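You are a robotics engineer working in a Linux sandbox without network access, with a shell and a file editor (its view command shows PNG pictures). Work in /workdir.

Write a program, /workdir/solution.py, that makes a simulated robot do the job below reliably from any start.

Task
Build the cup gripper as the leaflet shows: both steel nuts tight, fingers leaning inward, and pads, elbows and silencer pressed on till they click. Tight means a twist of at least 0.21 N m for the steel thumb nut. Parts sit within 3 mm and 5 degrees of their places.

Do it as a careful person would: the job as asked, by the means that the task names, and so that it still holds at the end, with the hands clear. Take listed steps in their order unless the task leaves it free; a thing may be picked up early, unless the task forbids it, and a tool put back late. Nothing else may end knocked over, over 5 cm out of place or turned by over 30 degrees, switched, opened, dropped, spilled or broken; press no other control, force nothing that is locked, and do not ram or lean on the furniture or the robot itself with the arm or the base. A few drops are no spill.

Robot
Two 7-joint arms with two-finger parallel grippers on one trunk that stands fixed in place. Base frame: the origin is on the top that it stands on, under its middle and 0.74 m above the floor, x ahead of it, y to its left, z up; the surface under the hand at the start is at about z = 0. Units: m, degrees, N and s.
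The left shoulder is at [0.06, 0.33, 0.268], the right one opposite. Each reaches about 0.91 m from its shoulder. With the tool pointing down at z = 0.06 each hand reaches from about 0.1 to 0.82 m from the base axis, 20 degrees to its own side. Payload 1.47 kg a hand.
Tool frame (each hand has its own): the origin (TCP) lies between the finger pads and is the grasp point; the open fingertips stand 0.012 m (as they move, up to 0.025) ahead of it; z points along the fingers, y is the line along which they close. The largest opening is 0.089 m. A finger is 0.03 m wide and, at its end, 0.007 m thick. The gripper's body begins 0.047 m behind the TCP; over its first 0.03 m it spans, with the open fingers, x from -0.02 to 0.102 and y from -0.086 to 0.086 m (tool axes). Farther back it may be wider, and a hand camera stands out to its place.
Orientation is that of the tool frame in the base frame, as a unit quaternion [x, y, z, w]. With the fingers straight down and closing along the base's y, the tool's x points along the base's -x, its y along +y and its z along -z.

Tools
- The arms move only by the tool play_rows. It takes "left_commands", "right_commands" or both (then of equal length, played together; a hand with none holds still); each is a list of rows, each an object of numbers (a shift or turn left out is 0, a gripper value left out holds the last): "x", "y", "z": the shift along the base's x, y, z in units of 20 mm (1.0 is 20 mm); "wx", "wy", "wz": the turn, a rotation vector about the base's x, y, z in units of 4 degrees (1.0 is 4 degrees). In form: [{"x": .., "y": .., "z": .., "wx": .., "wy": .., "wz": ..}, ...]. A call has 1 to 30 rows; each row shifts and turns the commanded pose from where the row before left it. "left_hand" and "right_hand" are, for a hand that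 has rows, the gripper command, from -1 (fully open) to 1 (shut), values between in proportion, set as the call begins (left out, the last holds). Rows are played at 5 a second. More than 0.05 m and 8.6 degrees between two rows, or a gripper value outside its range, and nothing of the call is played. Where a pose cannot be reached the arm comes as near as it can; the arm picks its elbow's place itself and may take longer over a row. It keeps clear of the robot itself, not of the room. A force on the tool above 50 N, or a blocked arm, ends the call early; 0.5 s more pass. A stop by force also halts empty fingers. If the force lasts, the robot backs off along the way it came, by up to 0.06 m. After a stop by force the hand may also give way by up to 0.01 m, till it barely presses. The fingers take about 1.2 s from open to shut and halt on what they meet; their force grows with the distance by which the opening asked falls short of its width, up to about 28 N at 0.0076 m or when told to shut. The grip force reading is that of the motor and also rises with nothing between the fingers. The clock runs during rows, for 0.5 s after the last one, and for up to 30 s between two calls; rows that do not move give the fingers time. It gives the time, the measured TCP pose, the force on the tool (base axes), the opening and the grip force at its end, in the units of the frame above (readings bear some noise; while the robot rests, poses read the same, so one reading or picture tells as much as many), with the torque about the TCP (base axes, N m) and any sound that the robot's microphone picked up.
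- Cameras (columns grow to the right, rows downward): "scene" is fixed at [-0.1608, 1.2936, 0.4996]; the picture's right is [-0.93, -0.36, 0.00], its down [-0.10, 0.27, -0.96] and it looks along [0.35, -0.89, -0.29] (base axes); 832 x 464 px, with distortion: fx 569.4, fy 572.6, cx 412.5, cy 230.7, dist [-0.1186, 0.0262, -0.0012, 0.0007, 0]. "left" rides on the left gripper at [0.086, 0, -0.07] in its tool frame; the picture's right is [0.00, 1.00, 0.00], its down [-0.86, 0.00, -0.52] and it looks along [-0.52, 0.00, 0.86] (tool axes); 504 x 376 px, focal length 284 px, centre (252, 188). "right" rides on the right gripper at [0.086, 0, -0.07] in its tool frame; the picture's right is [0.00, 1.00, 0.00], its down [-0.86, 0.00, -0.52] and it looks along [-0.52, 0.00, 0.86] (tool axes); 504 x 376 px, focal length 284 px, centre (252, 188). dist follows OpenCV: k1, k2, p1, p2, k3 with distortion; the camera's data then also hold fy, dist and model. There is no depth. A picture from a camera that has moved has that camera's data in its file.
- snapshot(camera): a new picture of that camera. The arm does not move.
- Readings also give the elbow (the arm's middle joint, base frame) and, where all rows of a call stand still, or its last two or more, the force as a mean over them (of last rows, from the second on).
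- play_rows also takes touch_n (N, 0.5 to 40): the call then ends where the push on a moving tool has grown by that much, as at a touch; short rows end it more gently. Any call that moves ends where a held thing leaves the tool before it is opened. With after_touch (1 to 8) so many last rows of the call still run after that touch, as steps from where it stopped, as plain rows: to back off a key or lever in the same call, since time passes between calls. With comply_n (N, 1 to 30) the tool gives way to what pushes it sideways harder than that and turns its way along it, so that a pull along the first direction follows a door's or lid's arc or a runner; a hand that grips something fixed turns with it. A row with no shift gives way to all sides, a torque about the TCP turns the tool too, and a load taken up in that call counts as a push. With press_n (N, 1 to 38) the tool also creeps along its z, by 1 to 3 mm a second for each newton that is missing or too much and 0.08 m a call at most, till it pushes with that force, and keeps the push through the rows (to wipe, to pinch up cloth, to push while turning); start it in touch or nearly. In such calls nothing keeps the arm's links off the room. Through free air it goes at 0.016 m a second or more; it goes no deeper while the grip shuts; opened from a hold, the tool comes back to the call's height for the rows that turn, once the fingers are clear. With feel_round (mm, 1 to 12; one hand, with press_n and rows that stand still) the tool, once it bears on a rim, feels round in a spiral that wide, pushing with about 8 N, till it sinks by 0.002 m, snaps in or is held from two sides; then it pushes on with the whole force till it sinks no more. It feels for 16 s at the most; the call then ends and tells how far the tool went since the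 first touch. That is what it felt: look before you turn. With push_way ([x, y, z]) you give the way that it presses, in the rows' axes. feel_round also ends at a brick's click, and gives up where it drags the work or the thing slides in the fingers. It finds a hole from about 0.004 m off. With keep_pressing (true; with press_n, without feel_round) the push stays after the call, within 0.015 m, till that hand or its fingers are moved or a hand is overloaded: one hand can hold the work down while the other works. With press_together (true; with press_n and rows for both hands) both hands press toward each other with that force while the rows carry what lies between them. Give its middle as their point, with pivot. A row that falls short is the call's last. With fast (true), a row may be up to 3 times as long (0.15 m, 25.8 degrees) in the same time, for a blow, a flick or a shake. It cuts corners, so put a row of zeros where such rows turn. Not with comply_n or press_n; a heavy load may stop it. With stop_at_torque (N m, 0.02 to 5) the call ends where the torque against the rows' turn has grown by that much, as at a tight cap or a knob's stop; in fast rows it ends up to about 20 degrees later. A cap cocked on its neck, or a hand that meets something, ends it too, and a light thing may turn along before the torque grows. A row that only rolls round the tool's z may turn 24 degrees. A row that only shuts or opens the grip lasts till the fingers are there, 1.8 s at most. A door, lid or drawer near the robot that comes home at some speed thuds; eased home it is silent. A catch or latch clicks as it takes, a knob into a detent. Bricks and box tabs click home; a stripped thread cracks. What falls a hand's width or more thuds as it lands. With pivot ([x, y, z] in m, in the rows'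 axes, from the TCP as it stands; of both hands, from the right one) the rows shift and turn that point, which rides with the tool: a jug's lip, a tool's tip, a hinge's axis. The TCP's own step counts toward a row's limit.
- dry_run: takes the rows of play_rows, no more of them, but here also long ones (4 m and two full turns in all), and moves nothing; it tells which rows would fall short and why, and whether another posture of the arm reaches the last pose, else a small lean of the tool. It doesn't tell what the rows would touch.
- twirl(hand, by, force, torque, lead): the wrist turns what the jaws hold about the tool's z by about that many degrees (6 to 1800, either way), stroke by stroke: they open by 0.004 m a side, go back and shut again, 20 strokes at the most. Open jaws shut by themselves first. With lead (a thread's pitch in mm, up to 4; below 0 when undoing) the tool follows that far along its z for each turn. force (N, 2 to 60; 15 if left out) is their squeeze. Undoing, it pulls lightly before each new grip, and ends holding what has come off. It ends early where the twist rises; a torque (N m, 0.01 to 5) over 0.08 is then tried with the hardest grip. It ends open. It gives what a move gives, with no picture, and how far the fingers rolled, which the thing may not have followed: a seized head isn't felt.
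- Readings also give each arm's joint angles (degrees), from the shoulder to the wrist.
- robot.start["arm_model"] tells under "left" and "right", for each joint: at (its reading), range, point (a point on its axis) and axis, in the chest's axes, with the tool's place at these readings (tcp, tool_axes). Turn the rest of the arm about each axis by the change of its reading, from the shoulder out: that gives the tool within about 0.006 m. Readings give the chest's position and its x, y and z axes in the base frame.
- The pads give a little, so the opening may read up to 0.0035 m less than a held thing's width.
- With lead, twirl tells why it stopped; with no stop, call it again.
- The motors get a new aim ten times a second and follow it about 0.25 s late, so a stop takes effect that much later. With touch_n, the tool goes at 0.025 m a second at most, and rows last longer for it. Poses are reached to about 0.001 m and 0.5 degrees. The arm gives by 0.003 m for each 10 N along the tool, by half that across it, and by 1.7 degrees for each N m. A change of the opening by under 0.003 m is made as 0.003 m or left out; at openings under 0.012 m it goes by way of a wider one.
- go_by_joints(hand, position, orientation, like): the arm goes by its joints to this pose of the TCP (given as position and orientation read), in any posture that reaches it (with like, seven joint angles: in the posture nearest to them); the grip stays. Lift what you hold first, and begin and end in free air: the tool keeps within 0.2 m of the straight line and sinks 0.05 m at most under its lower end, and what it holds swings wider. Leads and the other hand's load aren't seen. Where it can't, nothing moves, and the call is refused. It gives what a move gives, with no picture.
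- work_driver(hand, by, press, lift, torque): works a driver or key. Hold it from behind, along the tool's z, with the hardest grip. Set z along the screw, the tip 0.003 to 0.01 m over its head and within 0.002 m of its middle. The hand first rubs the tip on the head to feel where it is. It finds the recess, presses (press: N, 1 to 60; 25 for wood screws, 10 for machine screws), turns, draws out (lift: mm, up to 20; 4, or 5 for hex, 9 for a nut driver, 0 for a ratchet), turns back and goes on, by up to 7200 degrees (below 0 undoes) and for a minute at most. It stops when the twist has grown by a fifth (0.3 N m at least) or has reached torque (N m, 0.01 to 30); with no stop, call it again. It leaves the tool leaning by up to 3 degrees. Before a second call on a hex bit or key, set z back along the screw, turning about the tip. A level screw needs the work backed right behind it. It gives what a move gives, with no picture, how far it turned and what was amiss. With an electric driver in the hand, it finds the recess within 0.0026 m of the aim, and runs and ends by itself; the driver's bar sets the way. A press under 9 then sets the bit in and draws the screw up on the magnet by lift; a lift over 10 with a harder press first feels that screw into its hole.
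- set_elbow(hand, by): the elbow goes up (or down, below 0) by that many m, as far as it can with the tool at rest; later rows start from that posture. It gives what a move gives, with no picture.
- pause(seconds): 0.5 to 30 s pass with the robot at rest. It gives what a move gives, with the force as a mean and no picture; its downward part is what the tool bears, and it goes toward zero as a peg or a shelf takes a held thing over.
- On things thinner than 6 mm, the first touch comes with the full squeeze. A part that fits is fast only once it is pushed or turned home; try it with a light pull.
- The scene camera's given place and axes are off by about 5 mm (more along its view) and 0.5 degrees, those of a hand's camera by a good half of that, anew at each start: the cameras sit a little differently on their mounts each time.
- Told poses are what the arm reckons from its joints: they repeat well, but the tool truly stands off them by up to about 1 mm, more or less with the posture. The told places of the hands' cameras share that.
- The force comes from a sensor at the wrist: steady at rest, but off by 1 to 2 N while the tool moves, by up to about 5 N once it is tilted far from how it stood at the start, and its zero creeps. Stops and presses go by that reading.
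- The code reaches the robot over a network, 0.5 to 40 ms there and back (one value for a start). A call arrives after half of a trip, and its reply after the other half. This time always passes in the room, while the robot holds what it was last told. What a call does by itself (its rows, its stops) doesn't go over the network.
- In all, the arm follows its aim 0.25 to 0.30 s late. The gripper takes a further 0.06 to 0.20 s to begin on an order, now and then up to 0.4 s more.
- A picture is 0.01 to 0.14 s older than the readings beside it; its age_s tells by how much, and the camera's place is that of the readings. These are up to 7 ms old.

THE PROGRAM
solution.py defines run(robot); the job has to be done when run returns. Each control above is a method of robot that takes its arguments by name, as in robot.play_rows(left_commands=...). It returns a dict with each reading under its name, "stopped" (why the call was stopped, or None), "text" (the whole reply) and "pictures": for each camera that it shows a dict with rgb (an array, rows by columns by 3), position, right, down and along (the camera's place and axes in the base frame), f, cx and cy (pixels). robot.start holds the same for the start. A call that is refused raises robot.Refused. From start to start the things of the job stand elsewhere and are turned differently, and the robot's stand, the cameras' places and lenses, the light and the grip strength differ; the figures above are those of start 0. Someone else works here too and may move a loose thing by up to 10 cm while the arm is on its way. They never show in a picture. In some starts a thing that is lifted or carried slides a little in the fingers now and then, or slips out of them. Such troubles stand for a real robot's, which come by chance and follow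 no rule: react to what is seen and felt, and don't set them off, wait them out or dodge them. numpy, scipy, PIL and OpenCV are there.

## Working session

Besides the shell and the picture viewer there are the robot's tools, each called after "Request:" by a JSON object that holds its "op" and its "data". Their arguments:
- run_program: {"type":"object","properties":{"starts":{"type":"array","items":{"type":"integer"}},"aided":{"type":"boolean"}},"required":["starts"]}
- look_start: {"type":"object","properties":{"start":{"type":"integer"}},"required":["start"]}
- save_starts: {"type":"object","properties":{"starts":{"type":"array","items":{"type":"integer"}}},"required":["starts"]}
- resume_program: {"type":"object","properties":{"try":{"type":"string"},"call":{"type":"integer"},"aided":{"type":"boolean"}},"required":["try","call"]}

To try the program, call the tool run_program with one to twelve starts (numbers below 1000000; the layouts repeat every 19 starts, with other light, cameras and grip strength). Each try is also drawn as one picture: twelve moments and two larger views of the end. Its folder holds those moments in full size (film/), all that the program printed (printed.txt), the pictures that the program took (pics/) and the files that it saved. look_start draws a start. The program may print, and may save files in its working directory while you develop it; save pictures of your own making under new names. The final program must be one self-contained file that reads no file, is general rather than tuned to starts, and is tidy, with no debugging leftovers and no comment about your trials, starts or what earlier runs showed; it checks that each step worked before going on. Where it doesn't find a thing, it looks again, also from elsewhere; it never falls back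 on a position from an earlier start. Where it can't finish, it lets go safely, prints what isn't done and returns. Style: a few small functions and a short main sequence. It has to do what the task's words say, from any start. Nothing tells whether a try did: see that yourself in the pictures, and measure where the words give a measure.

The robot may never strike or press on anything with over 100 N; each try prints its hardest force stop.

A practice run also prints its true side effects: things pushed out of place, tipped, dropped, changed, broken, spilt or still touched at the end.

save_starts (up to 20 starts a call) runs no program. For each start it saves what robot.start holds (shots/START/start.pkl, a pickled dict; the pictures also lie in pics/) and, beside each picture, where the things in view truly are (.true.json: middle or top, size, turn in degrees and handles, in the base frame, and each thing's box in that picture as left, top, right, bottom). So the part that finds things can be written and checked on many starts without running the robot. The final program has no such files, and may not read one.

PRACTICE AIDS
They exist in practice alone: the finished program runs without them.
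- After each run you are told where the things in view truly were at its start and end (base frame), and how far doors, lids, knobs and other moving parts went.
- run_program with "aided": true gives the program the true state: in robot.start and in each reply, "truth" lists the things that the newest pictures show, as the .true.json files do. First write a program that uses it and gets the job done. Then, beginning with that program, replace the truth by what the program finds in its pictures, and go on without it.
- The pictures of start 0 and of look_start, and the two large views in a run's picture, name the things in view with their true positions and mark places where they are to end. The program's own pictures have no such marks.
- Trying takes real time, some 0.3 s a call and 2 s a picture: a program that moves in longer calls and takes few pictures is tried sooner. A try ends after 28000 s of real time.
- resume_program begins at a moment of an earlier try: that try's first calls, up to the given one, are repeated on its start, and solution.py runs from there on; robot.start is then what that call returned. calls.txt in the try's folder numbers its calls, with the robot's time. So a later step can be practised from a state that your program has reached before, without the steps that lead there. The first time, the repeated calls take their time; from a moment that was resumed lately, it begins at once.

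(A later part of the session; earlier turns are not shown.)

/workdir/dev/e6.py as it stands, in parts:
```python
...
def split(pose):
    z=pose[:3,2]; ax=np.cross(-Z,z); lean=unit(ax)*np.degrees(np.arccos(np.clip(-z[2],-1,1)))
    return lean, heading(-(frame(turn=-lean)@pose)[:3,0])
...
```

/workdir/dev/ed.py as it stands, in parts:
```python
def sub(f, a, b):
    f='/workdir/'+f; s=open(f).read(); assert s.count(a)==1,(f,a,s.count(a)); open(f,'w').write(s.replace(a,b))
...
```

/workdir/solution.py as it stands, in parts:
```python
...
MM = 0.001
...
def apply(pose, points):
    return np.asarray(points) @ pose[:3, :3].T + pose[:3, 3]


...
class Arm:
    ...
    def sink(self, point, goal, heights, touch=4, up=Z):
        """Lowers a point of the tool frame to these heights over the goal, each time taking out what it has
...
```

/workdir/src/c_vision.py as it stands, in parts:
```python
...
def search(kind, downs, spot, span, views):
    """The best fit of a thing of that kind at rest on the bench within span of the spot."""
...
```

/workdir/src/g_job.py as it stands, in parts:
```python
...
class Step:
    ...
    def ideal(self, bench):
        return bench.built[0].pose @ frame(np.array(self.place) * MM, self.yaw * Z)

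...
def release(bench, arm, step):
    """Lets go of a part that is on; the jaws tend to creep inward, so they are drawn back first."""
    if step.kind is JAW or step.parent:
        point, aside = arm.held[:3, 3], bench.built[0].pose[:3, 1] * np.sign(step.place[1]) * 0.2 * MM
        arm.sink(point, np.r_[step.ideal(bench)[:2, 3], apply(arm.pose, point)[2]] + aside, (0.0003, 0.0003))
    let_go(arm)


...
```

```bash
cd /workdir && python - <<'EOF'
import glob,re
for f in sorted(glob.glob('runs/0[234]*/log.txt')):
    L=open(f).read().split('\n'); step=''
    out=[]
    for i,l in enumerate(L):
        if '=====' in l: step=l.split('===== ')[1]
        if 'release' in l and any(k in step for k in ('pad','finger','jaw')) and "'touch_n': 4" in L[i-1] and ('press_n' in L[i-2] or 'is_on' in L[i-2] or 'FASTEN' in L[i-2]):
            out.append((step, re.sub(r'\s+',' ',L[i-2][10:150]), re.sub(r'\s+',' ',L[i-1][10:130]), re.sub(r'\s+',' ',l[10:50])))
    for o in out: print(f[5:17], *o, sep='\n     ')
print(len(glob.glob('runs/0[234]*/log.txt')))
EOF
python - <<'EOF'
import glob,re,numpy as np
for key in ('right jaw','left jaw','right finger','left finger','right pad','left pad'):
    v=[]
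    for f in sorted(glob.glob('/workdir/runs/0[234]*/log.txt')):
        for l in open(f):
            m=re.search(r'done True '+key+r' \S+ \[(.*?)\]',l)
            if m: v.append([float(x) for x in m[1].split()])
    v=np.array(v); print(key,len(v),v.mean(0).round(1),v.std(0).round(1),v[:,1].min(),v[:,1].max())
EOF
```

```text
021_start29/
     right pad
     70] play_rows {'press_n': 19} pos [257.2 -50.1 142.9] F [-2.2, 7.2, 18.5] open 0.0215 | heard: snap
     71] play_rows {'touch_n': 4} pos [256.7 -49. 142.8] F [0.3, 0.8, 0.0] open 0.0215 | stopped in row 2 (left hand): t
     71] release [ 0.4 -2. -1.7] [ 59 -2 
021_start29/
     left pad
     04] play_rows {'press_n': 15} pos [257.4 22.1 143.9] F [-1.3, -4.4, 13.4] open 0.0215 | heard: snap
     05] play_rows {'touch_n': 4} pos [256.6 20.2 143.1] F [-0.4, -0.2, 0.6] open 0.0215 | stopped in row 3 (right hand)
     05] release [ 1.3 2.5 -1.4] [ 53 -7 
022_start23/
     right pad
     83] play_rows {'press_n': 17} pos [306.9 149.9 144. ] F [-3.3, 3.1, 17.3] open 0.0216 | heard: snap
     84] play_rows {'touch_n': 4} pos [306.3 150.4 144.1] F [0.3, -0.5, 1.4] open 0.0216 | stopped in row 2 (left hand): 
     84] release [ 1.2 -1.8 -0.2] [ 43 -27 
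022_start32/
     right pad
     54] play_rows {'press_n': 15} pos [257.9 -46.2 143.7] F [-2.8, -2.5, 14.3] open 0.0216 | heard: snap
     55] play_rows {'touch_n': 4} pos [256.9 -46.8 143.6] F [-0.5, -1.1, 0.9] open 0.0216 | stopped in row 2 (right hand)
     55] release [ 1.3 0.9 -1.4] [ 51 -18 
022_start32/
     left pad
     85] play_rows {'press_n': 17} pos [257. 20.1 144. ] F [-2.2, -4.2, 16.2] open 0.022 | heard: snap
     86] play_rows {'touch_n': 4} pos [256. 19.4 143.9] F [-0.6, -1.2, -0.3] open 0.022 | stopped in row 2 (right hand)
     86] release [ 0.9 1.6 -0.1] [ 47 -7 
025_start38/
     left pad
     10] play_rows {'press_n': 15} pos [306.8 218.4 144. ] F [-4.6, 1.1, 14.9] open 0.022 | heard: snap
     11] play_rows {'touch_n': 4} pos [305.1 219.5 143.9] F [-0.8, 0.2, 1.3] open 0.022 | stopped in row 2 (left hand): t
     11] release [1. 0.3 0.8] [ 26 -36 -2
026_start46/
     left pad
     62] play_rows {'press_n': 17} pos [257. 168.9 145.3] F [-3.0, 2.4, 16.6] open 0.0216 | heard: snap
     63] play_rows {'touch_n': 4} pos [256.3 169.4 145.3] F [-0.5, 1.4, 1.7] open 0.0216 | stopped in row 2 (left hand): 
     63] release [1.7 0.1 0.8] [ 38 -41 1
026_start48/
     left jaw
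     28] is_on True [ 0.4 -0.1 0.1]
     30] play_rows {'touch_n': 4} pos [257.1 29.8 64.7] F [0.0, -0.2, -2.2] open 0.0221 | stopped in row 2 (right hand)
     30] release [0.2 0.9 0. ] [ 40 6 21
026_start48/
     left pad
     16] play_rows {'press_n': 19} pos [258.1 20.7 143.3] F [-3.0, -3.5, 17.2] open 0.0216 | heard: snap
     17] play_rows {'touch_n': 4} pos [257.6 20.2 143. ] F [-0.1, -1.7, 0.6] open 0.0216 | stopped in row 2 (right hand)
     17] release [ 1.1 2.7 -0.7] [ 52 -6 
026_start51/
     right pad
     09] play_rows {'press_n': 15} pos [258.1 -46.1 144.9] F [-2.2, -2.3, 14.7] open 0.0216 | heard: snap
     10] play_rows {'touch_n': 4} pos [257.4 -46.9 144.8] F [-0.4, -0.3, 0.5] open 0.0216 | stopped in row 2 (right hand)
     10] release [1.2 2.1 0.6] [ 36 -19 19
026_start52/
     left pad
     92] play_rows {'press_n': 17} pos [308.3 -79.3 144.8] F [-2.3, -1.7, 14.8] open 0.022 | heard: snap
     93] play_rows {'touch_n': 4} pos [307. -79.4 144.7] F [0.1, -0.9, 1.0] open 0.022 | stopped in row 2 (right hand): 
     93] release [1.3 0.3 0.5] [ 38 -16 7
026_start53/
     right pad
     54] play_rows {'press_n': 17} pos [308.5 4.1 145.3] F [-1.9, -2.3, 17.4] open 0.0216 | heard: snap
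     55] play_rows {'touch_n': 4} pos [307. 2.1 145.4] F [0.4, -0.6, 1.2] open 0.0216 | stopped in row 3 (right hand):
     55] release [2. 1.5 0.9] [ 25 -5 28
026_start53/
     left pad
     87] play_rows {'press_n': 17} pos [308. 70.7 145.4] F [-1.4, -3.3, 15.2] open 0.0216 | heard: snap
     88] play_rows {'touch_n': 4} pos [307.1 70.2 145.6] F [0.2, -0.5, 1.3] open 0.0216 | stopped in row 2 (right hand):
     88] release [2.5 0.7 0.8] [ 27 6 31
027_start56/
     left pad
     13] play_rows {'press_n': 17} pos [309.8 67.6 145.8] F [-1.1, 2.3, 15.4] open 0.0217 | heard: snap
     14] play_rows {'touch_n': 4} pos [308.4 68.7 145.8] F [-0.2, 1.3, 1.4] open 0.0217 | stopped in row 2 (left hand): 
     14] release [ 1.3 -0.2 1.2] [ 42 -15 
027_start58/
     left jaw
     67] is_on True [-0.1 0.7 -0.4]
     68] play_rows {'touch_n': 4} pos [306.8 179.8 63.5] F [0.2, 0.0, -2.2] open 0.022 | stopped in row 2 (right hand): 
     68] release [-0.1 0.6 -0.3] [ 44 32 
027_start58/
     right pad
     36] play_rows {'press_n': 17} pos [308. 100.4 144.9] F [-1.8, 2.4, 16.0] open 0.022 | heard: snap
     37] play_rows {'touch_n': 4} pos [307.3 100.3 145. ] F [0.2, 0.5, 1.0] open 0.022 | stopped in row 2 (left hand): th
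     37] release [1.6 0. 0.4] [ 41 -19 2
027_start59/
     right jaw
     47] is_on True [0.1 0.1 0.5]
     49] play_rows {'touch_n': 4} pos [ 306.8 -359.1 68.2] F [0.1, 0.1, -2.4] open 0.022 | stopped in row 2 (right hand
     49] release [-0. -0.2 0.6] [ -8 -27 
027_start60/
     right pad
     38] play_rows {'press_n': 17} pos [255.9 -1.2 145.4] F [-1.9, 3.4, 15.8] open 0.022 | heard: snap
     39] play_rows {'touch_n': 4} pos [255.4 -0.8 145.5] F [0.3, 0.2, 1.4] open 0.022 | stopped in row 2 (left hand): th
     39] release [ 1.6 -3.1 1.4] [ 45 -11 
027_start60/
     left pad
     66] play_rows {'press_n': 15} pos [256.6 67. 145.1] F [-1.6, 1.9, 13.3] open 0.0217 | heard: snap
     67] play_rows {'touch_n': 4} pos [255.6 68.6 145. ] F [0.4, 0.3, 1.2] open 0.0217 | stopped in row 2 (left hand): t
     67] release [ 1.5 -0.3 0.5] [ 42 -22 
027_start62/
     left pad
     74] play_rows {'press_n': 17} pos [305. 120.6 145.3] F [-1.4, -3.5, 16.2] open 0.022 | heard: snap
     75] play_rows {'touch_n': 4} pos [304.7 119.9 145.4] F [-0.5, -0.3, 1.6] open 0.022 | stopped in row 2 (right hand):
     75] release [1.5 2.4 0.3] [ 56 13 6
028_start77/
     right pad
     76] play_rows {'press_n': 17} pos [308.5 100.7 145. ] F [-2.0, 2.4, 15.4] open 0.022 | heard: snap
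     77] play_rows {'touch_n': 4} pos [307.5 100.7 145.3] F [-0.5, -0.2, 0.2] open 0.022 | stopped in row 2 (left hand): 
     77] release [ 1.5 -0.7 1.5] [ 40 -19 
028_start77/
     left pad
     64] play_rows {'press_n': 17} pos [308.5 169.9 145.5] F [-3.1, -0.7, 15.7] open 0.0216 | heard: snap
     65] play_rows {'touch_n': 4} pos [308. 170.4 145.7] F [-0.5, -0.9, 0.4] open 0.0216 | stopped in row 2 (left hand):
     65] release [ 1.7 -1. 1.4] [ 31 -29 
028_start92/
     left pad
     20] play_rows {'press_n': 19} pos [257.4 71.4 144.4] F [-1.0, -4.4, 18.4] open 0.0218 | heard: snap
     21] play_rows {'touch_n': 4} pos [256.9 70.9 144.4] F [0.5, -1.1, 1.5] open 0.0218 | stopped in row 2 (right hand):
     21] release [1.5 1.7 0.7] [ 32 2 32
029_start112
     right jaw
     9] is_on True [ 0.2 -0. -0.1]
     00] play_rows {'touch_n': 4} pos [307.6 -59. 64.3] F [0.6, -0.3, -2.4] open 0.022 | stopped in row 2 (right hand):
     00] release [ 0.1 -0.2 -0.1] [ 22 -2 
029_start112
     right pad
     62] play_rows {'press_n': 17} pos [308.6 -46.8 145.3] F [-2.1, -2.2, 16.6] open 0.022 | heard: snap
     63] play_rows {'touch_n': 4} pos [306.5 -48.1 145. ] F [0.5, -0.4, 1.0] open 0.022 | stopped in row 2 (right hand): 
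     63] release [1.5 0.2 0.6] [ 45 -12 4
029_start115
     left pad
     46] play_rows {'press_n': 15} pos [308. 168.8 145.3] F [-3.4, 0.8, 15.2] open 0.0216 | heard: snap
     47] play_rows {'touch_n': 4} pos [307.1 169.4 145.4] F [-0.7, -0.4, 1.0] open 0.0216 | stopped in row 2 (left hand):
     47] release [ 1.5 -0.8 1. ] [ 36 -29 
029_start92/
     left pad
     08] play_rows {'press_n': 17} pos [256.5 69.4 145.6] F [-1.0, -3.9, 16.1] open 0.0215 | heard: snap
     09] play_rows {'touch_n': 4} pos [255.8 68.9 145.7] F [0.1, -1.3, 1.1] open 0.0215 | stopped in row 2 (right hand):
     09] release [1.2 1.4 0.6] [ 66 1 -2
031_start59/
     right jaw
     43] is_on True [ 0.4 0.3 -0. ]
     44] play_rows {'touch_n': 4} pos [ 306.8 -357.7 64.7] F [0.0, 0.1, -2.9] open 0.022 | stopped in row 2 (right hand
     44] release [0.5 0.4 0.1] [ -7 -26 1
033_start38/
     right finger
     047] is_on True [ 1.9 -11.6 3.1]
     048] play_rows {'touch_n': 4} pos [307.7 135.3 129.2] F [-0.3, -0.9, 1.2] open 0.022 | stopped in row 3 (right hand)
     048] release [ 0.1 -8.5 3.9] [ 21 22
033_start44/
     right jaw
     82] is_on True [ 0.1 0. -0. ]
     83] play_rows {'touch_n': 4} pos [256.9 41.9 64. ] F [0.2, 0.1, -2.3] open 0.0219 | stopped in row 2 (left hand): 
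     83] release [0. 0.2 0.1] [ 28 -5 28
033_start47/
     right jaw
     51] is_on True [ 0.1 -0.4 0.1]
     52] play_rows {'touch_n': 4} pos [257. -9. 64.2] F [0.1, -0.1, -2.8] open 0.0221 | stopped in row 2 (left hand):
     52] release [ 0.1 -0.2 -0. ] [ 31 3 
034_start94/
     left jaw
     19] is_on True [0.1 0.2 0.4]
     20] play_rows {'touch_n': 4} pos [306.8 79.2 63.7] F [-0.3, -0.5, -2.1] open 0.0221 | stopped in row 2 (left hand)
     20] release [-0.1 0.4 0.5] [ 31 -4 
036_start113
     left pad
     53] play_rows {'press_n': 15} pos [308.1 66.2 145. ] F [-2.8, 2.3, 13.7] open 0.0216 | heard: snap
     54] play_rows {'touch_n': 4} pos [307.1 67.2 145.1] F [-1.2, 1.2, 1.5] open 0.0216 | stopped in row 2 (left hand): 
     54] release [ 1.9 -1.2 0.7] [ 42 -15 
036_start121
     left pad
     35] play_rows {'press_n': 19} pos [307.9 -80.5 151.8] F [-1.9, -3.5, 18.0] open 0.022 | heard: snap
     36] play_rows {'touch_n': 4} pos [306.1 -81.2 151.2] F [-0.3, -0.7, 2.7] open 0.0215 | stopped in row 2 (right hand)
     36] release [0.6 0.5 0.3] [ 45 -18 1
036_start124
     right pad
     43] play_rows {'press_n': 19} pos [259. -50.1 144.4] F [-2.2, 3.2, 17.7] open 0.0215 | heard: snap
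     44] play_rows {'touch_n': 4} pos [258.3 -49.8 144.3] F [0.2, 0.6, 1.5] open 0.0215 | stopped in row 2 (left hand): t
     44] release [ 1.7 -2.1 -0.2] [ 40 -2 
036_start124
     left pad
     76] play_rows {'press_n': 17} pos [258.8 20.6 145.4] F [-2.3, -3.2, 16.0] open 0.0215 | heard: snap
     77] play_rows {'touch_n': 4} pos [258.1 19.9 145.3] F [-1.1, -0.6, 0.9] open 0.0215 | stopped in row 2 (right hand)
     77] release [ 0.7 1.6 -0.2] [ 52 -7 
037_start38/
     right pad
     001] play_rows {'press_n': 17} pos [307.1 151.5 144.3] F [-3.8, 1.6, 16.4] open 0.0217 | heard: snap
     002] play_rows {'touch_n': 4} pos [306.3 151.3 144.1] F [-0.9, -0.3, 0.5] open 0.0217 | stopped in row 2 (left hand)
     002] release [1.2 0.1 0.3] [ 26 -27 1
037_start40/
     left jaw
     28] is_on True [ 0.1 -0. -0. ]
     29] play_rows {'touch_n': 4} pos [ 307.5 -271.8 63.6] F [0.1, 0.2, -2.3] open 0.0218 | stopped in row 2 (right han
     29] release [ 0. -0. 0.1] [ 8 -24 
037_start43/
     right pad
     585] play_rows {'press_n': 17} pos [306.8 49.5 144.8] F [-3.5, 3.6, 16.0] open 0.022 | heard: snap
     586] play_rows {'touch_n': 4} pos [306. 50.3 145. ] F [-1.3, 1.4, 1.2] open 0.022 | stopped in row 2 (left hand): 
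     586] release [ 1.4 -2.6 0.3] [ 32 -13
038_start125
     right pad
     93] play_rows {'press_n': 17} pos [257.5 -0.6 145.2] F [-2.1, 4.0, 17.0] open 0.0216 | heard: snap
     94] play_rows {'touch_n': 4} pos [256.9 -0.1 145. ] F [-1.1, 0.7, 0.7] open 0.0216 | stopped in row 2 (left hand): 
     94] release [ 1.7 -1.3 0.7] [ 50 -10 
038_start125
     left pad
     30] play_rows {'press_n': 17} pos [257. 69.6 145.5] F [-1.4, -3.8, 16.0] open 0.022 | heard: snap
     31] play_rows {'touch_n': 4} pos [256.9 69.5 145.6] F [-0.1, -1.3, 1.2] open 0.022 | stopped in row 2 (right hand):
     31] release [ 0.1 -0.1 0.4] [ 51 2 
038_start126
     right jaw
     68] is_on True [ 0.1 -0.3 -0.1]
     69] play_rows {'touch_n': 4} pos [307.2 -59.1 63.5] F [0.8, 0.3, -2.2] open 0.0221 | stopped in row 2 (right hand):
     69] release [ 0.1 -0.5 -0. ] [ 5 -2 
038_start126
     right finger
     40] is_on True [ 0.3 0.2 -2.3]
     41] play_rows {'touch_n': 4} pos [308.1 -52.4 118. ] F [0.1, 0.1, 0.8] open 0.0221 | stopped in row 2 (right hand): 
     41] release [-0.8 -1. -1.1] [ 39 -9 
038_start126
     left pad
     75] play_rows {'press_n': 17} pos [308.2 20.5 144.8] F [-2.5, -3.7, 15.8] open 0.0216 | heard: snap
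     76] play_rows {'touch_n': 4} pos [307.6 20.2 144.6] F [0.4, 0.4, 1.4] open 0.0216 | stopped in row 2 (right hand): 
     76] release [1.7 0.2 0.4] [ 41 -2 14
038_start127
     left pad
     130] play_rows {'press_n': 19} pos [258.4 12.2 145.1] F [-1.2, -4.5, 18.3] open 0.0221 | heard: snap
     131] play_rows {'touch_n': 4} pos [258.2 11.8 145.1] F [0.5, -0.9, 2.0] open 0.0221 | stopped in row 2 (right hand)
     131] release [ 1.1 1.3 -0. ] [ 46 -8
038_start128
     left pad
     62] play_rows {'press_n': 15} pos [306.7 -77.8 145.7] F [-2.4, -4.0, 15.4] open 0.0218 | heard: snap
     63] play_rows {'touch_n': 4} pos [305.7 -79.4 145.1] F [-0.3, -1.0, 0.3] open 0.0218 | stopped in row 2 (right hand)
     63] release [0.2 0.6 0.7] [ 58 -17 -12
038_start129
     right pad
     29] play_rows {'press_n': 17} pos [308.7 6.3 144.8] F [-2.2, -1.7, 16.9] open 0.0216 | heard: snap
     30] play_rows {'touch_n': 4} pos [307.6 3.3 144.8] F [-0.7, 0.0, 0.2] open 0.0216 | stopped in row 3 (right hand):
     30] release [0.6 1.7 0.3] [ 21 -5 32
038_start129
     left pad
     58] play_rows {'press_n': 17} pos [307.5 70.6 145.4] F [-1.5, -2.6, 16.1] open 0.0216 | heard: snap
     59] play_rows {'touch_n': 4} pos [306.8 69.8 145.6] F [-0.6, 0.0, 0.7] open 0.0216 | stopped in row 2 (right hand):
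     59] release [1.8 2.4 0.5] [ 24 7 35
038_start130
     left finger
     66] is_on True [ 0.5 0.3 -0.9]
     68] play_rows {'touch_n': 4} pos [257.1 73.7 117.6] F [-0.2, 0.1, -0.4] open 0.0221 | stopped in row 2 (left hand):
     68] release [0.1 1. 0.2] [ 41 -19 11
038_start130
     left pad
     030] play_rows {'press_n': 19} pos [257. 69.6 145.4] F [-1.9, -3.7, 19.2] open 0.0218 | heard: snap
     031] play_rows {'touch_n': 4} pos [256.2 68.6 145.8] F [-0.4, 0.7, 1.8] open 0.0218 | stopped in row 2 (right hand)
     031] release [1.6 1.4 1.3] [ 45 1 1
039_start133
     left pad
     33] play_rows {'press_n': 17} pos [308.8 217.6 144.6] F [-1.8, 0.5, 15.0] open 0.0216 | heard: snap
     34] play_rows {'touch_n': 4} pos [306.7 218.8 144.5] F [-0.5, -0.1, 0.9] open 0.0216 | stopped in row 3 (left hand):
     34] release [ 1.8 -0.1 0.5] [ 28 -36 
039_start134
     right pad
     95] play_rows {'press_n': 17} pos [307.7 100.9 144.8] F [-2.4, 3.3, 14.7] open 0.022 | heard: snap
     96] play_rows {'touch_n': 4} pos [306.9 101.1 144.9] F [-0.7, 0.6, 0.1] open 0.022 | stopped in row 2 (left hand): t
     96] release [ 2. -0.8 0.2] [ 27 -20 
039_start136
     left jaw
     60] is_on True [ 0.1 0.1 -0.2]
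     61] play_rows {'touch_n': 4} pos [257.1 77.7 63.4] F [0.1, -0.5, -2.1] open 0.022 | stopped in row 2 (right hand):
     61] release [-0. -0.5 -0.1] [ 51 13 
039_start137
     left jaw
     76] is_on True [-0.1 -0. -0.6]
     77] play_rows {'touch_n': 4} pos [306.8 229.6 63.3] F [-0.6, -1.1, -1.5] open 0.022 | stopped in row 2 (right hand)
     77] release [-0. -0.5 -0.5] [ 51 40 
039_start137
     left pad
     40] play_rows {'press_n': 19} pos [307.9 220.1 144.2] F [-2.0, -3.7, 18.2] open 0.0216 | heard: snap
     41] play_rows {'touch_n': 4} pos [307.4 219.6 144.1] F [-0.2, -0.9, 1.1] open 0.0216 | stopped in row 2 (right hand)
     41] release [ 1. 1.6 -0.1] [55 30 13
039_start139
     right pad
     55] play_rows {'press_n': 15} pos [257. 53.6 145.3] F [-0.4, -1.8, 14.8] open 0.0216 | heard: snap
     56] play_rows {'touch_n': 4} pos [256.3 51.7 145.5] F [1.2, -0.2, 1.4] open 0.0216 | stopped in row 3 (right hand):
     56] release [1.7 1.5 1.2] [ 51 -2 12
042_start128
     left pad
     02] play_rows {'press_n': 17} pos [306.2 -77.6 144.8] F [-2.5, -2.1, 15.6] open 0.0218 | heard: snap
     03] play_rows {'touch_n': 4} pos [305.7 -78.2 144.7] F [-0.1, -0.3, 0.8] open 0.0218 | stopped in row 2 (right hand)
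     03] release [ 0.3 -0.4 -1.3] [ 61 -17 
044_start128
     left pad
     07] play_rows {'press_n': 17} pos [306.6 -80.3 145.5] F [-2.4, -3.0, 15.6] open 0.0215 | heard: snap
     08] play_rows {'touch_n': 4} pos [306.2 -80.4 145.3] F [-0.1, -0.5, 0.6] open 0.0215 | stopped in row 2 (right hand)
     08] release [ 1.1 0.5 -1.4] [ 58 -17 
044_start133
     left pad
     96] play_rows {'press_n': 15} pos [308.7 215.4 145.6] F [-2.5, 1.2, 13.6] open 0.0216 | heard: snap
     97] play_rows {'touch_n': 4} pos [307.7 216.8 145.7] F [-0.2, -0.3, 0.1] open 0.0216 | stopped in row 2 (left hand):
     97] release [ 0.7 -0.1 -1.3] [ 29 -36 
044_start135
     right pad
     27] play_rows {'press_n': 17} pos [ 309.1 -350.1 144.8] F [-3.1, 1.6, 16.8] open 0.0215 | heard: snap
     29] play_rows {'touch_n': 4} pos [ 307.8 -350.4 144.9] F [-0.6, -0.6, 0.7] open 0.0215 | stopped in row 2 (right ha
     29] release [-0. 0.4 0.6] [ 25 -47 
146
right jaw 127 [ 0.1 -0.7  0.8] [0.2 0.7 0.7] -2.1 0.9
left jaw 123 [0.  0.8 0.9] [0.1 0.9 0.6] -1.2 2.6
right finger 84 [-0.  -0.1  1.4] [0.3 1.1 0.5] -2.8 2.0
left finger 80 [-0.   0.3  1.3] [0.3 1.1 0.7] -2.4 2.9
right pad 82 [ 0.8 -0.2  1.3] [0.4 0.8 0.9] -2.2 1.8
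left pad 73 [0.8 0.5 1.3] [0.6 0.8 0.9] -1.2 2.1
```

```bash
cd /workdir && python - <<'EOF'
import glob,re,numpy as np
rows=[]
for f in sorted(glob.glob('runs/0[234]*/log.txt')):
    if int(f[5:8])<25: continue
    L=open(f).read().split('\n'); step=''; rel=None
    for i,l in enumerate(L):
        if '=====' in l: step=l.split('===== ')[1]
        if 'release' in l: rel=([float(x) for x in re.search(r'\[(.*?)\]',l[l.index('release'):])[1].split()], "'touch_n': 4" in L[i-1], 'snap' in L[i-1] or 'snap' in L[i-2])
        m=re.search(r'done True (left|right) pad \S+ \[(.*?)\]',l)
        if m and rel[2]:
            s=1 if m[1]=='left' else -1; d=[float(x) for x in m[2].split()]
            rows.append((rel[1], s*rel[0][1], s*d[1], rel[0][0], d[0]))
r=np.array(rows)
for c in 0,1:
    q=r[r[:,0]==c]; print('cut' if c else 'full',len(q),'rel out',q[:,1].mean().round(2),q[:,1].std().round(2),'done out',q[:,2].mean().round(2),q[:,2].std().round(2),q[:,2].min(),q[:,2].max(),'corr',np.corrcoef(q[:,1],q[:,2])[0,1].round(2), 'x',q[:,3].mean().round(2),q[:,4].mean().round(2))
EOF
grep -A22 "===== right pad" runs/027_start60/log.txt | cut -c1-150
```

```text
full 99 rel out 0.33 0.52 done out 0.28 0.85 -1.8 2.2 corr 0.6 x 0.54 0.8
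cut 40 rel out 0.46 1.27 done out 0.33 0.83 -1.2 1.9 corr 0.7 x 1.3 1.04
[1806.4 c810] ===== right pad
[1817.8 c815] move pad [ 162.7 -117.2   12.3] left FINAL w22 pitch 0 skew 0 cost 1.0 pick [458.8 -77.1  33.3  16.6   0.    0. ] place [384.7 -59.6 146
[1830.5 c820]   v137 confirm pad True 0.43 [ 0.6 -0.9  0.2] [-0. -0. -0.]
[1839.2 c827]   picked True opening 19.9 [ 57  12  20 130  -6  39  21] elbow
[1842.9 c829]   v138 load 0.43 [ 0.  -0.  -0.8] [0.  0.  0.1]
[1842.9 c829]   v138 housing 0.48 [-0.2  1.5 -0.1] [-0.  -0.2 -0.1] z -0.1
[1842.9 c829]   seat [254.8  -0.5 112.9] parent 0.65
[1849.5 c834]     play_rows {'touch_n': 4} pos [255.   -0.8 146.9] F [0.3, -0.2, 1.3] open 0.022 | stopped in row 7 (left hand): the force on the tool
[1849.5 c834]   is_on True [ 0.5 -0.7  1.7]
[1850.8 c835]     play_rows {'press_n': 9} pos [255.3  -1.1 146.7] F [-0.2, 2.1, 8.6] open 0.022 | 
[1852.2 c836]     play_rows {'press_n': 12} pos [255.7  -1.1 146.6] F [-1.6, 2.0, 12.3] open 0.022 | 
[1853.5 c837]     play_rows {'press_n': 15} pos [255.8  -1.2 146.5] F [-1.6, 2.5, 15.3] open 0.022 | 
[1854.9 c838]     play_rows {'press_n': 17} pos [255.9  -1.2 145.4] F [-1.9, 3.4, 15.8] open 0.022 | heard: snap
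[1855.9 c839]     play_rows {'touch_n': 4} pos [255.4  -0.8 145.5] F [0.3, 0.2, 1.4] open 0.022 | stopped in row 2 (left hand): the force on the tool 
[1855.9 c839]   release [ 1.6 -3.1  1.4] [ 45 -11  15 143   3  47  -4] elbow
[1859.2 c843]   v139 housing 0.48 [-0.3 -1.   0.2] [ 0.  0. -0.] z 0.0
[1859.2 c843]   done True right pad 0.28 [ 0.6 -1.   0.9] 
[1859.2 c843] ===== left pad
[1859.2 c845] move pad [156.1 -40.4  12.1] left FINAL w22 pitch 0 skew 0 cost 3.7 pick [382.7 -75.5  33.   60.   -0.    0. ] place [325.7 -53.2 146.9 
[1864.9 c849]   v140 confirm pad True 0.35 [ 0.1 -0.5  0.2] [ 0.  0. -0.]
[1873.4 c856]   picked True opening 19.6 [ 45  -1  31 146   1  35  59] elbow
[1877.0 c858]   v141 load 0.48 [ 0.   0.  -0.5] [-0.   0.   0.1]
[1877.0 c858]   v141 housing 0.62 [ 0.   0.1 -0.1] [-0.   0.   0.3] z -0.0
```

```bash
cd /workdir && python - <<'EOF'
exec(open('/workdir/dev/ed.py').read())
sub('src/g_job.py', '''        arm.sink(point, np.r_[step.ideal(bench)[:2, 3], apply(arm.pose, point)[2]] + aside, (0.0003, 0.0003))
''', '''        goal = np.r_[step.ideal(bench)[:2, 3], apply(arm.pose, point)[2]] + aside
        for _ in range(2):     # the easing of a press can pass for a touch
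            arm.sink(point, goal, [0.3 * MM])
''')
EOF
./build.sh; rm -f runs/044_*/v*.pkl; rm -rf /tmp/src_045; cp -r src /tmp/src_045; python - <<'EOF'
import ast,re
s=open('/workdir/solution.py').read(); t=ast.parse(s)
names=set()
for n in ast.walk(t):
    if isinstance(n,(ast.FunctionDef,ast.ClassDef)): names.add(n.name)
for n in t.body:
    if isinstance(n,ast.Assign):
        for x in ast.walk(n.targets[0]):
            if isinstance(x,ast.Name): names.add(x.id)
    if isinstance(n,(ast.Import,ast.ImportFrom)): names|={a.asname or a.name for a in n.names}
print('unused:',[n for n in names if len(re.findall(r'\b'+n+r'\b',s))<2])
print('long lines',max(map(len,s.split('\n'))), 'prints', len(re.findall(r'print\(',s)), 'open', re.findall(r'\bopen\(|truth|pickle|trial|earlier',s))
EOF
grep -n "#" solution.py | grep -v -- "-----" | cut -c1-170
```

```text
1757 solution.py
unused: []
long lines 129 prints 2 open ['trial']
88:        self.solids = []                  # half spaces, one array per solid
89:        self.edges = np.zeros((0, 6))     # point, tangent
90:        self.rings = np.zeros((0, 8))     # centre, axis, radius, slope of round faces
277:    across: np.ndarray     # the line along which the fingers close
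278:    point: tuple           # where they meet, in mm
279:    depth: float           # how far the fingertips reach past that point, in mm
280:    width: float           # in mm
288:    colour: tuple          # brightness, redness and greenness beside the bench's
289:    sweep: int             # the range of turns about its z that has to be searched; 0 if it is round
290:    downs: tuple = (-Z,)   # its directions that point down as it is laid out
291:    tumbles: tuple = ()    # those that may point down after a fall
292:    grips: tuple = ()      # the best first
293:    pinches: tuple = ()    # where else it can be held, the best first: lines of closing, point and width in mm
385:BINS = 8                   # directions of edges
386:FINE = 16384               # slopes are kept as whole numbers of 1 / FINE, and ridges as hundredths, to save memory
394:    stray: bool = False    # whether it lies on or against something after a fall
395:    stops: tuple = ()      # where it has been set down on its way
396:    drawn: tuple = None    # its heights over the bench, kept while it stays
557:ON_BENCH = (10, 10, 0.7, 0.2, 0.2, 10)     # how far a pose may be off: mm along and degrees about x, y, z
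707:    colours[:, 0] = np.minimum(colours[:, 0] + shade, thing.kind.colour[0])     # glare may make it any brighter
874:TIGHT = 60                 # what a pose costs that leaves the hand next to no room
900:        self.load = self.held = self.origin = None     # the thing in the fingers, its pose among them, where it lay
901:        self.fast = False                              # whether the part that it last put on is fast
902:        self.goal, self.shunned = self.home, []        # its last goal, and those that have brought it trouble
949:        reach = np.linalg.norm((apply(pose, -0.28 * Z) - self.base)[:2])     # of the wrist
953:        columns = np.array([self.base, self.base * (1, -1, 1), (0, 0, 0)])   # its own base, the other's and the mast
956:        straight = -inward_lean - 100 * max(radius - 0.2, 0.1)     # a hand in line with the forearm swings the elbow out
1057:            (0.36, 70, 140), (0.34, 38, 140), (0.34, 5, 140), (0.34, -30, 140)]     # radius, azimuth, twist
1086:        self.built = []        # the housing and the parts that sit on it, in order
1224:EASY = 7                   # a direct move that costs less is taken without looking for a better way
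1230:    tool: np.ndarray       # the tool's pose in the part's frame as the fingers shut
1231:    held: np.ndarray       # the part's pose in the tool frame once they have
1232:    width: float           # of the part, in mm
1233:    gap: int               # how wide the fingers open for it
1234:    skew: float            # how far the fingers stand askew to the part
1236:    rough: bool = False    # whether it leaves the part's pose in doubt
1243:    target: np.ndarray     # where the part is to go
1245:    retries: int = 2       # how often the part may yet be fastened anew there
1324:        self.floor = bench.ground(stand=True) if part.stray else self.ground     # a stray part may hide something
1408:        skews = (0,) if self.kind is COVER else (0, 12, -12, 24, -24, 36, -36)     # a small part swivels in the fingers
1513:    place: tuple           # in mm, in the housing's frame
1515:    parent: int = 0        # what it sits on: 0 is the housing, 1 the part of the first step, and so on
1543:THREAD_PITCH = 1.25        # mm
1544:NUT_TORQUE = 0.28          # N m; 0.21 counts as tight
1634:        for _ in range(2):     # the easing of a press can pass for a touch
```

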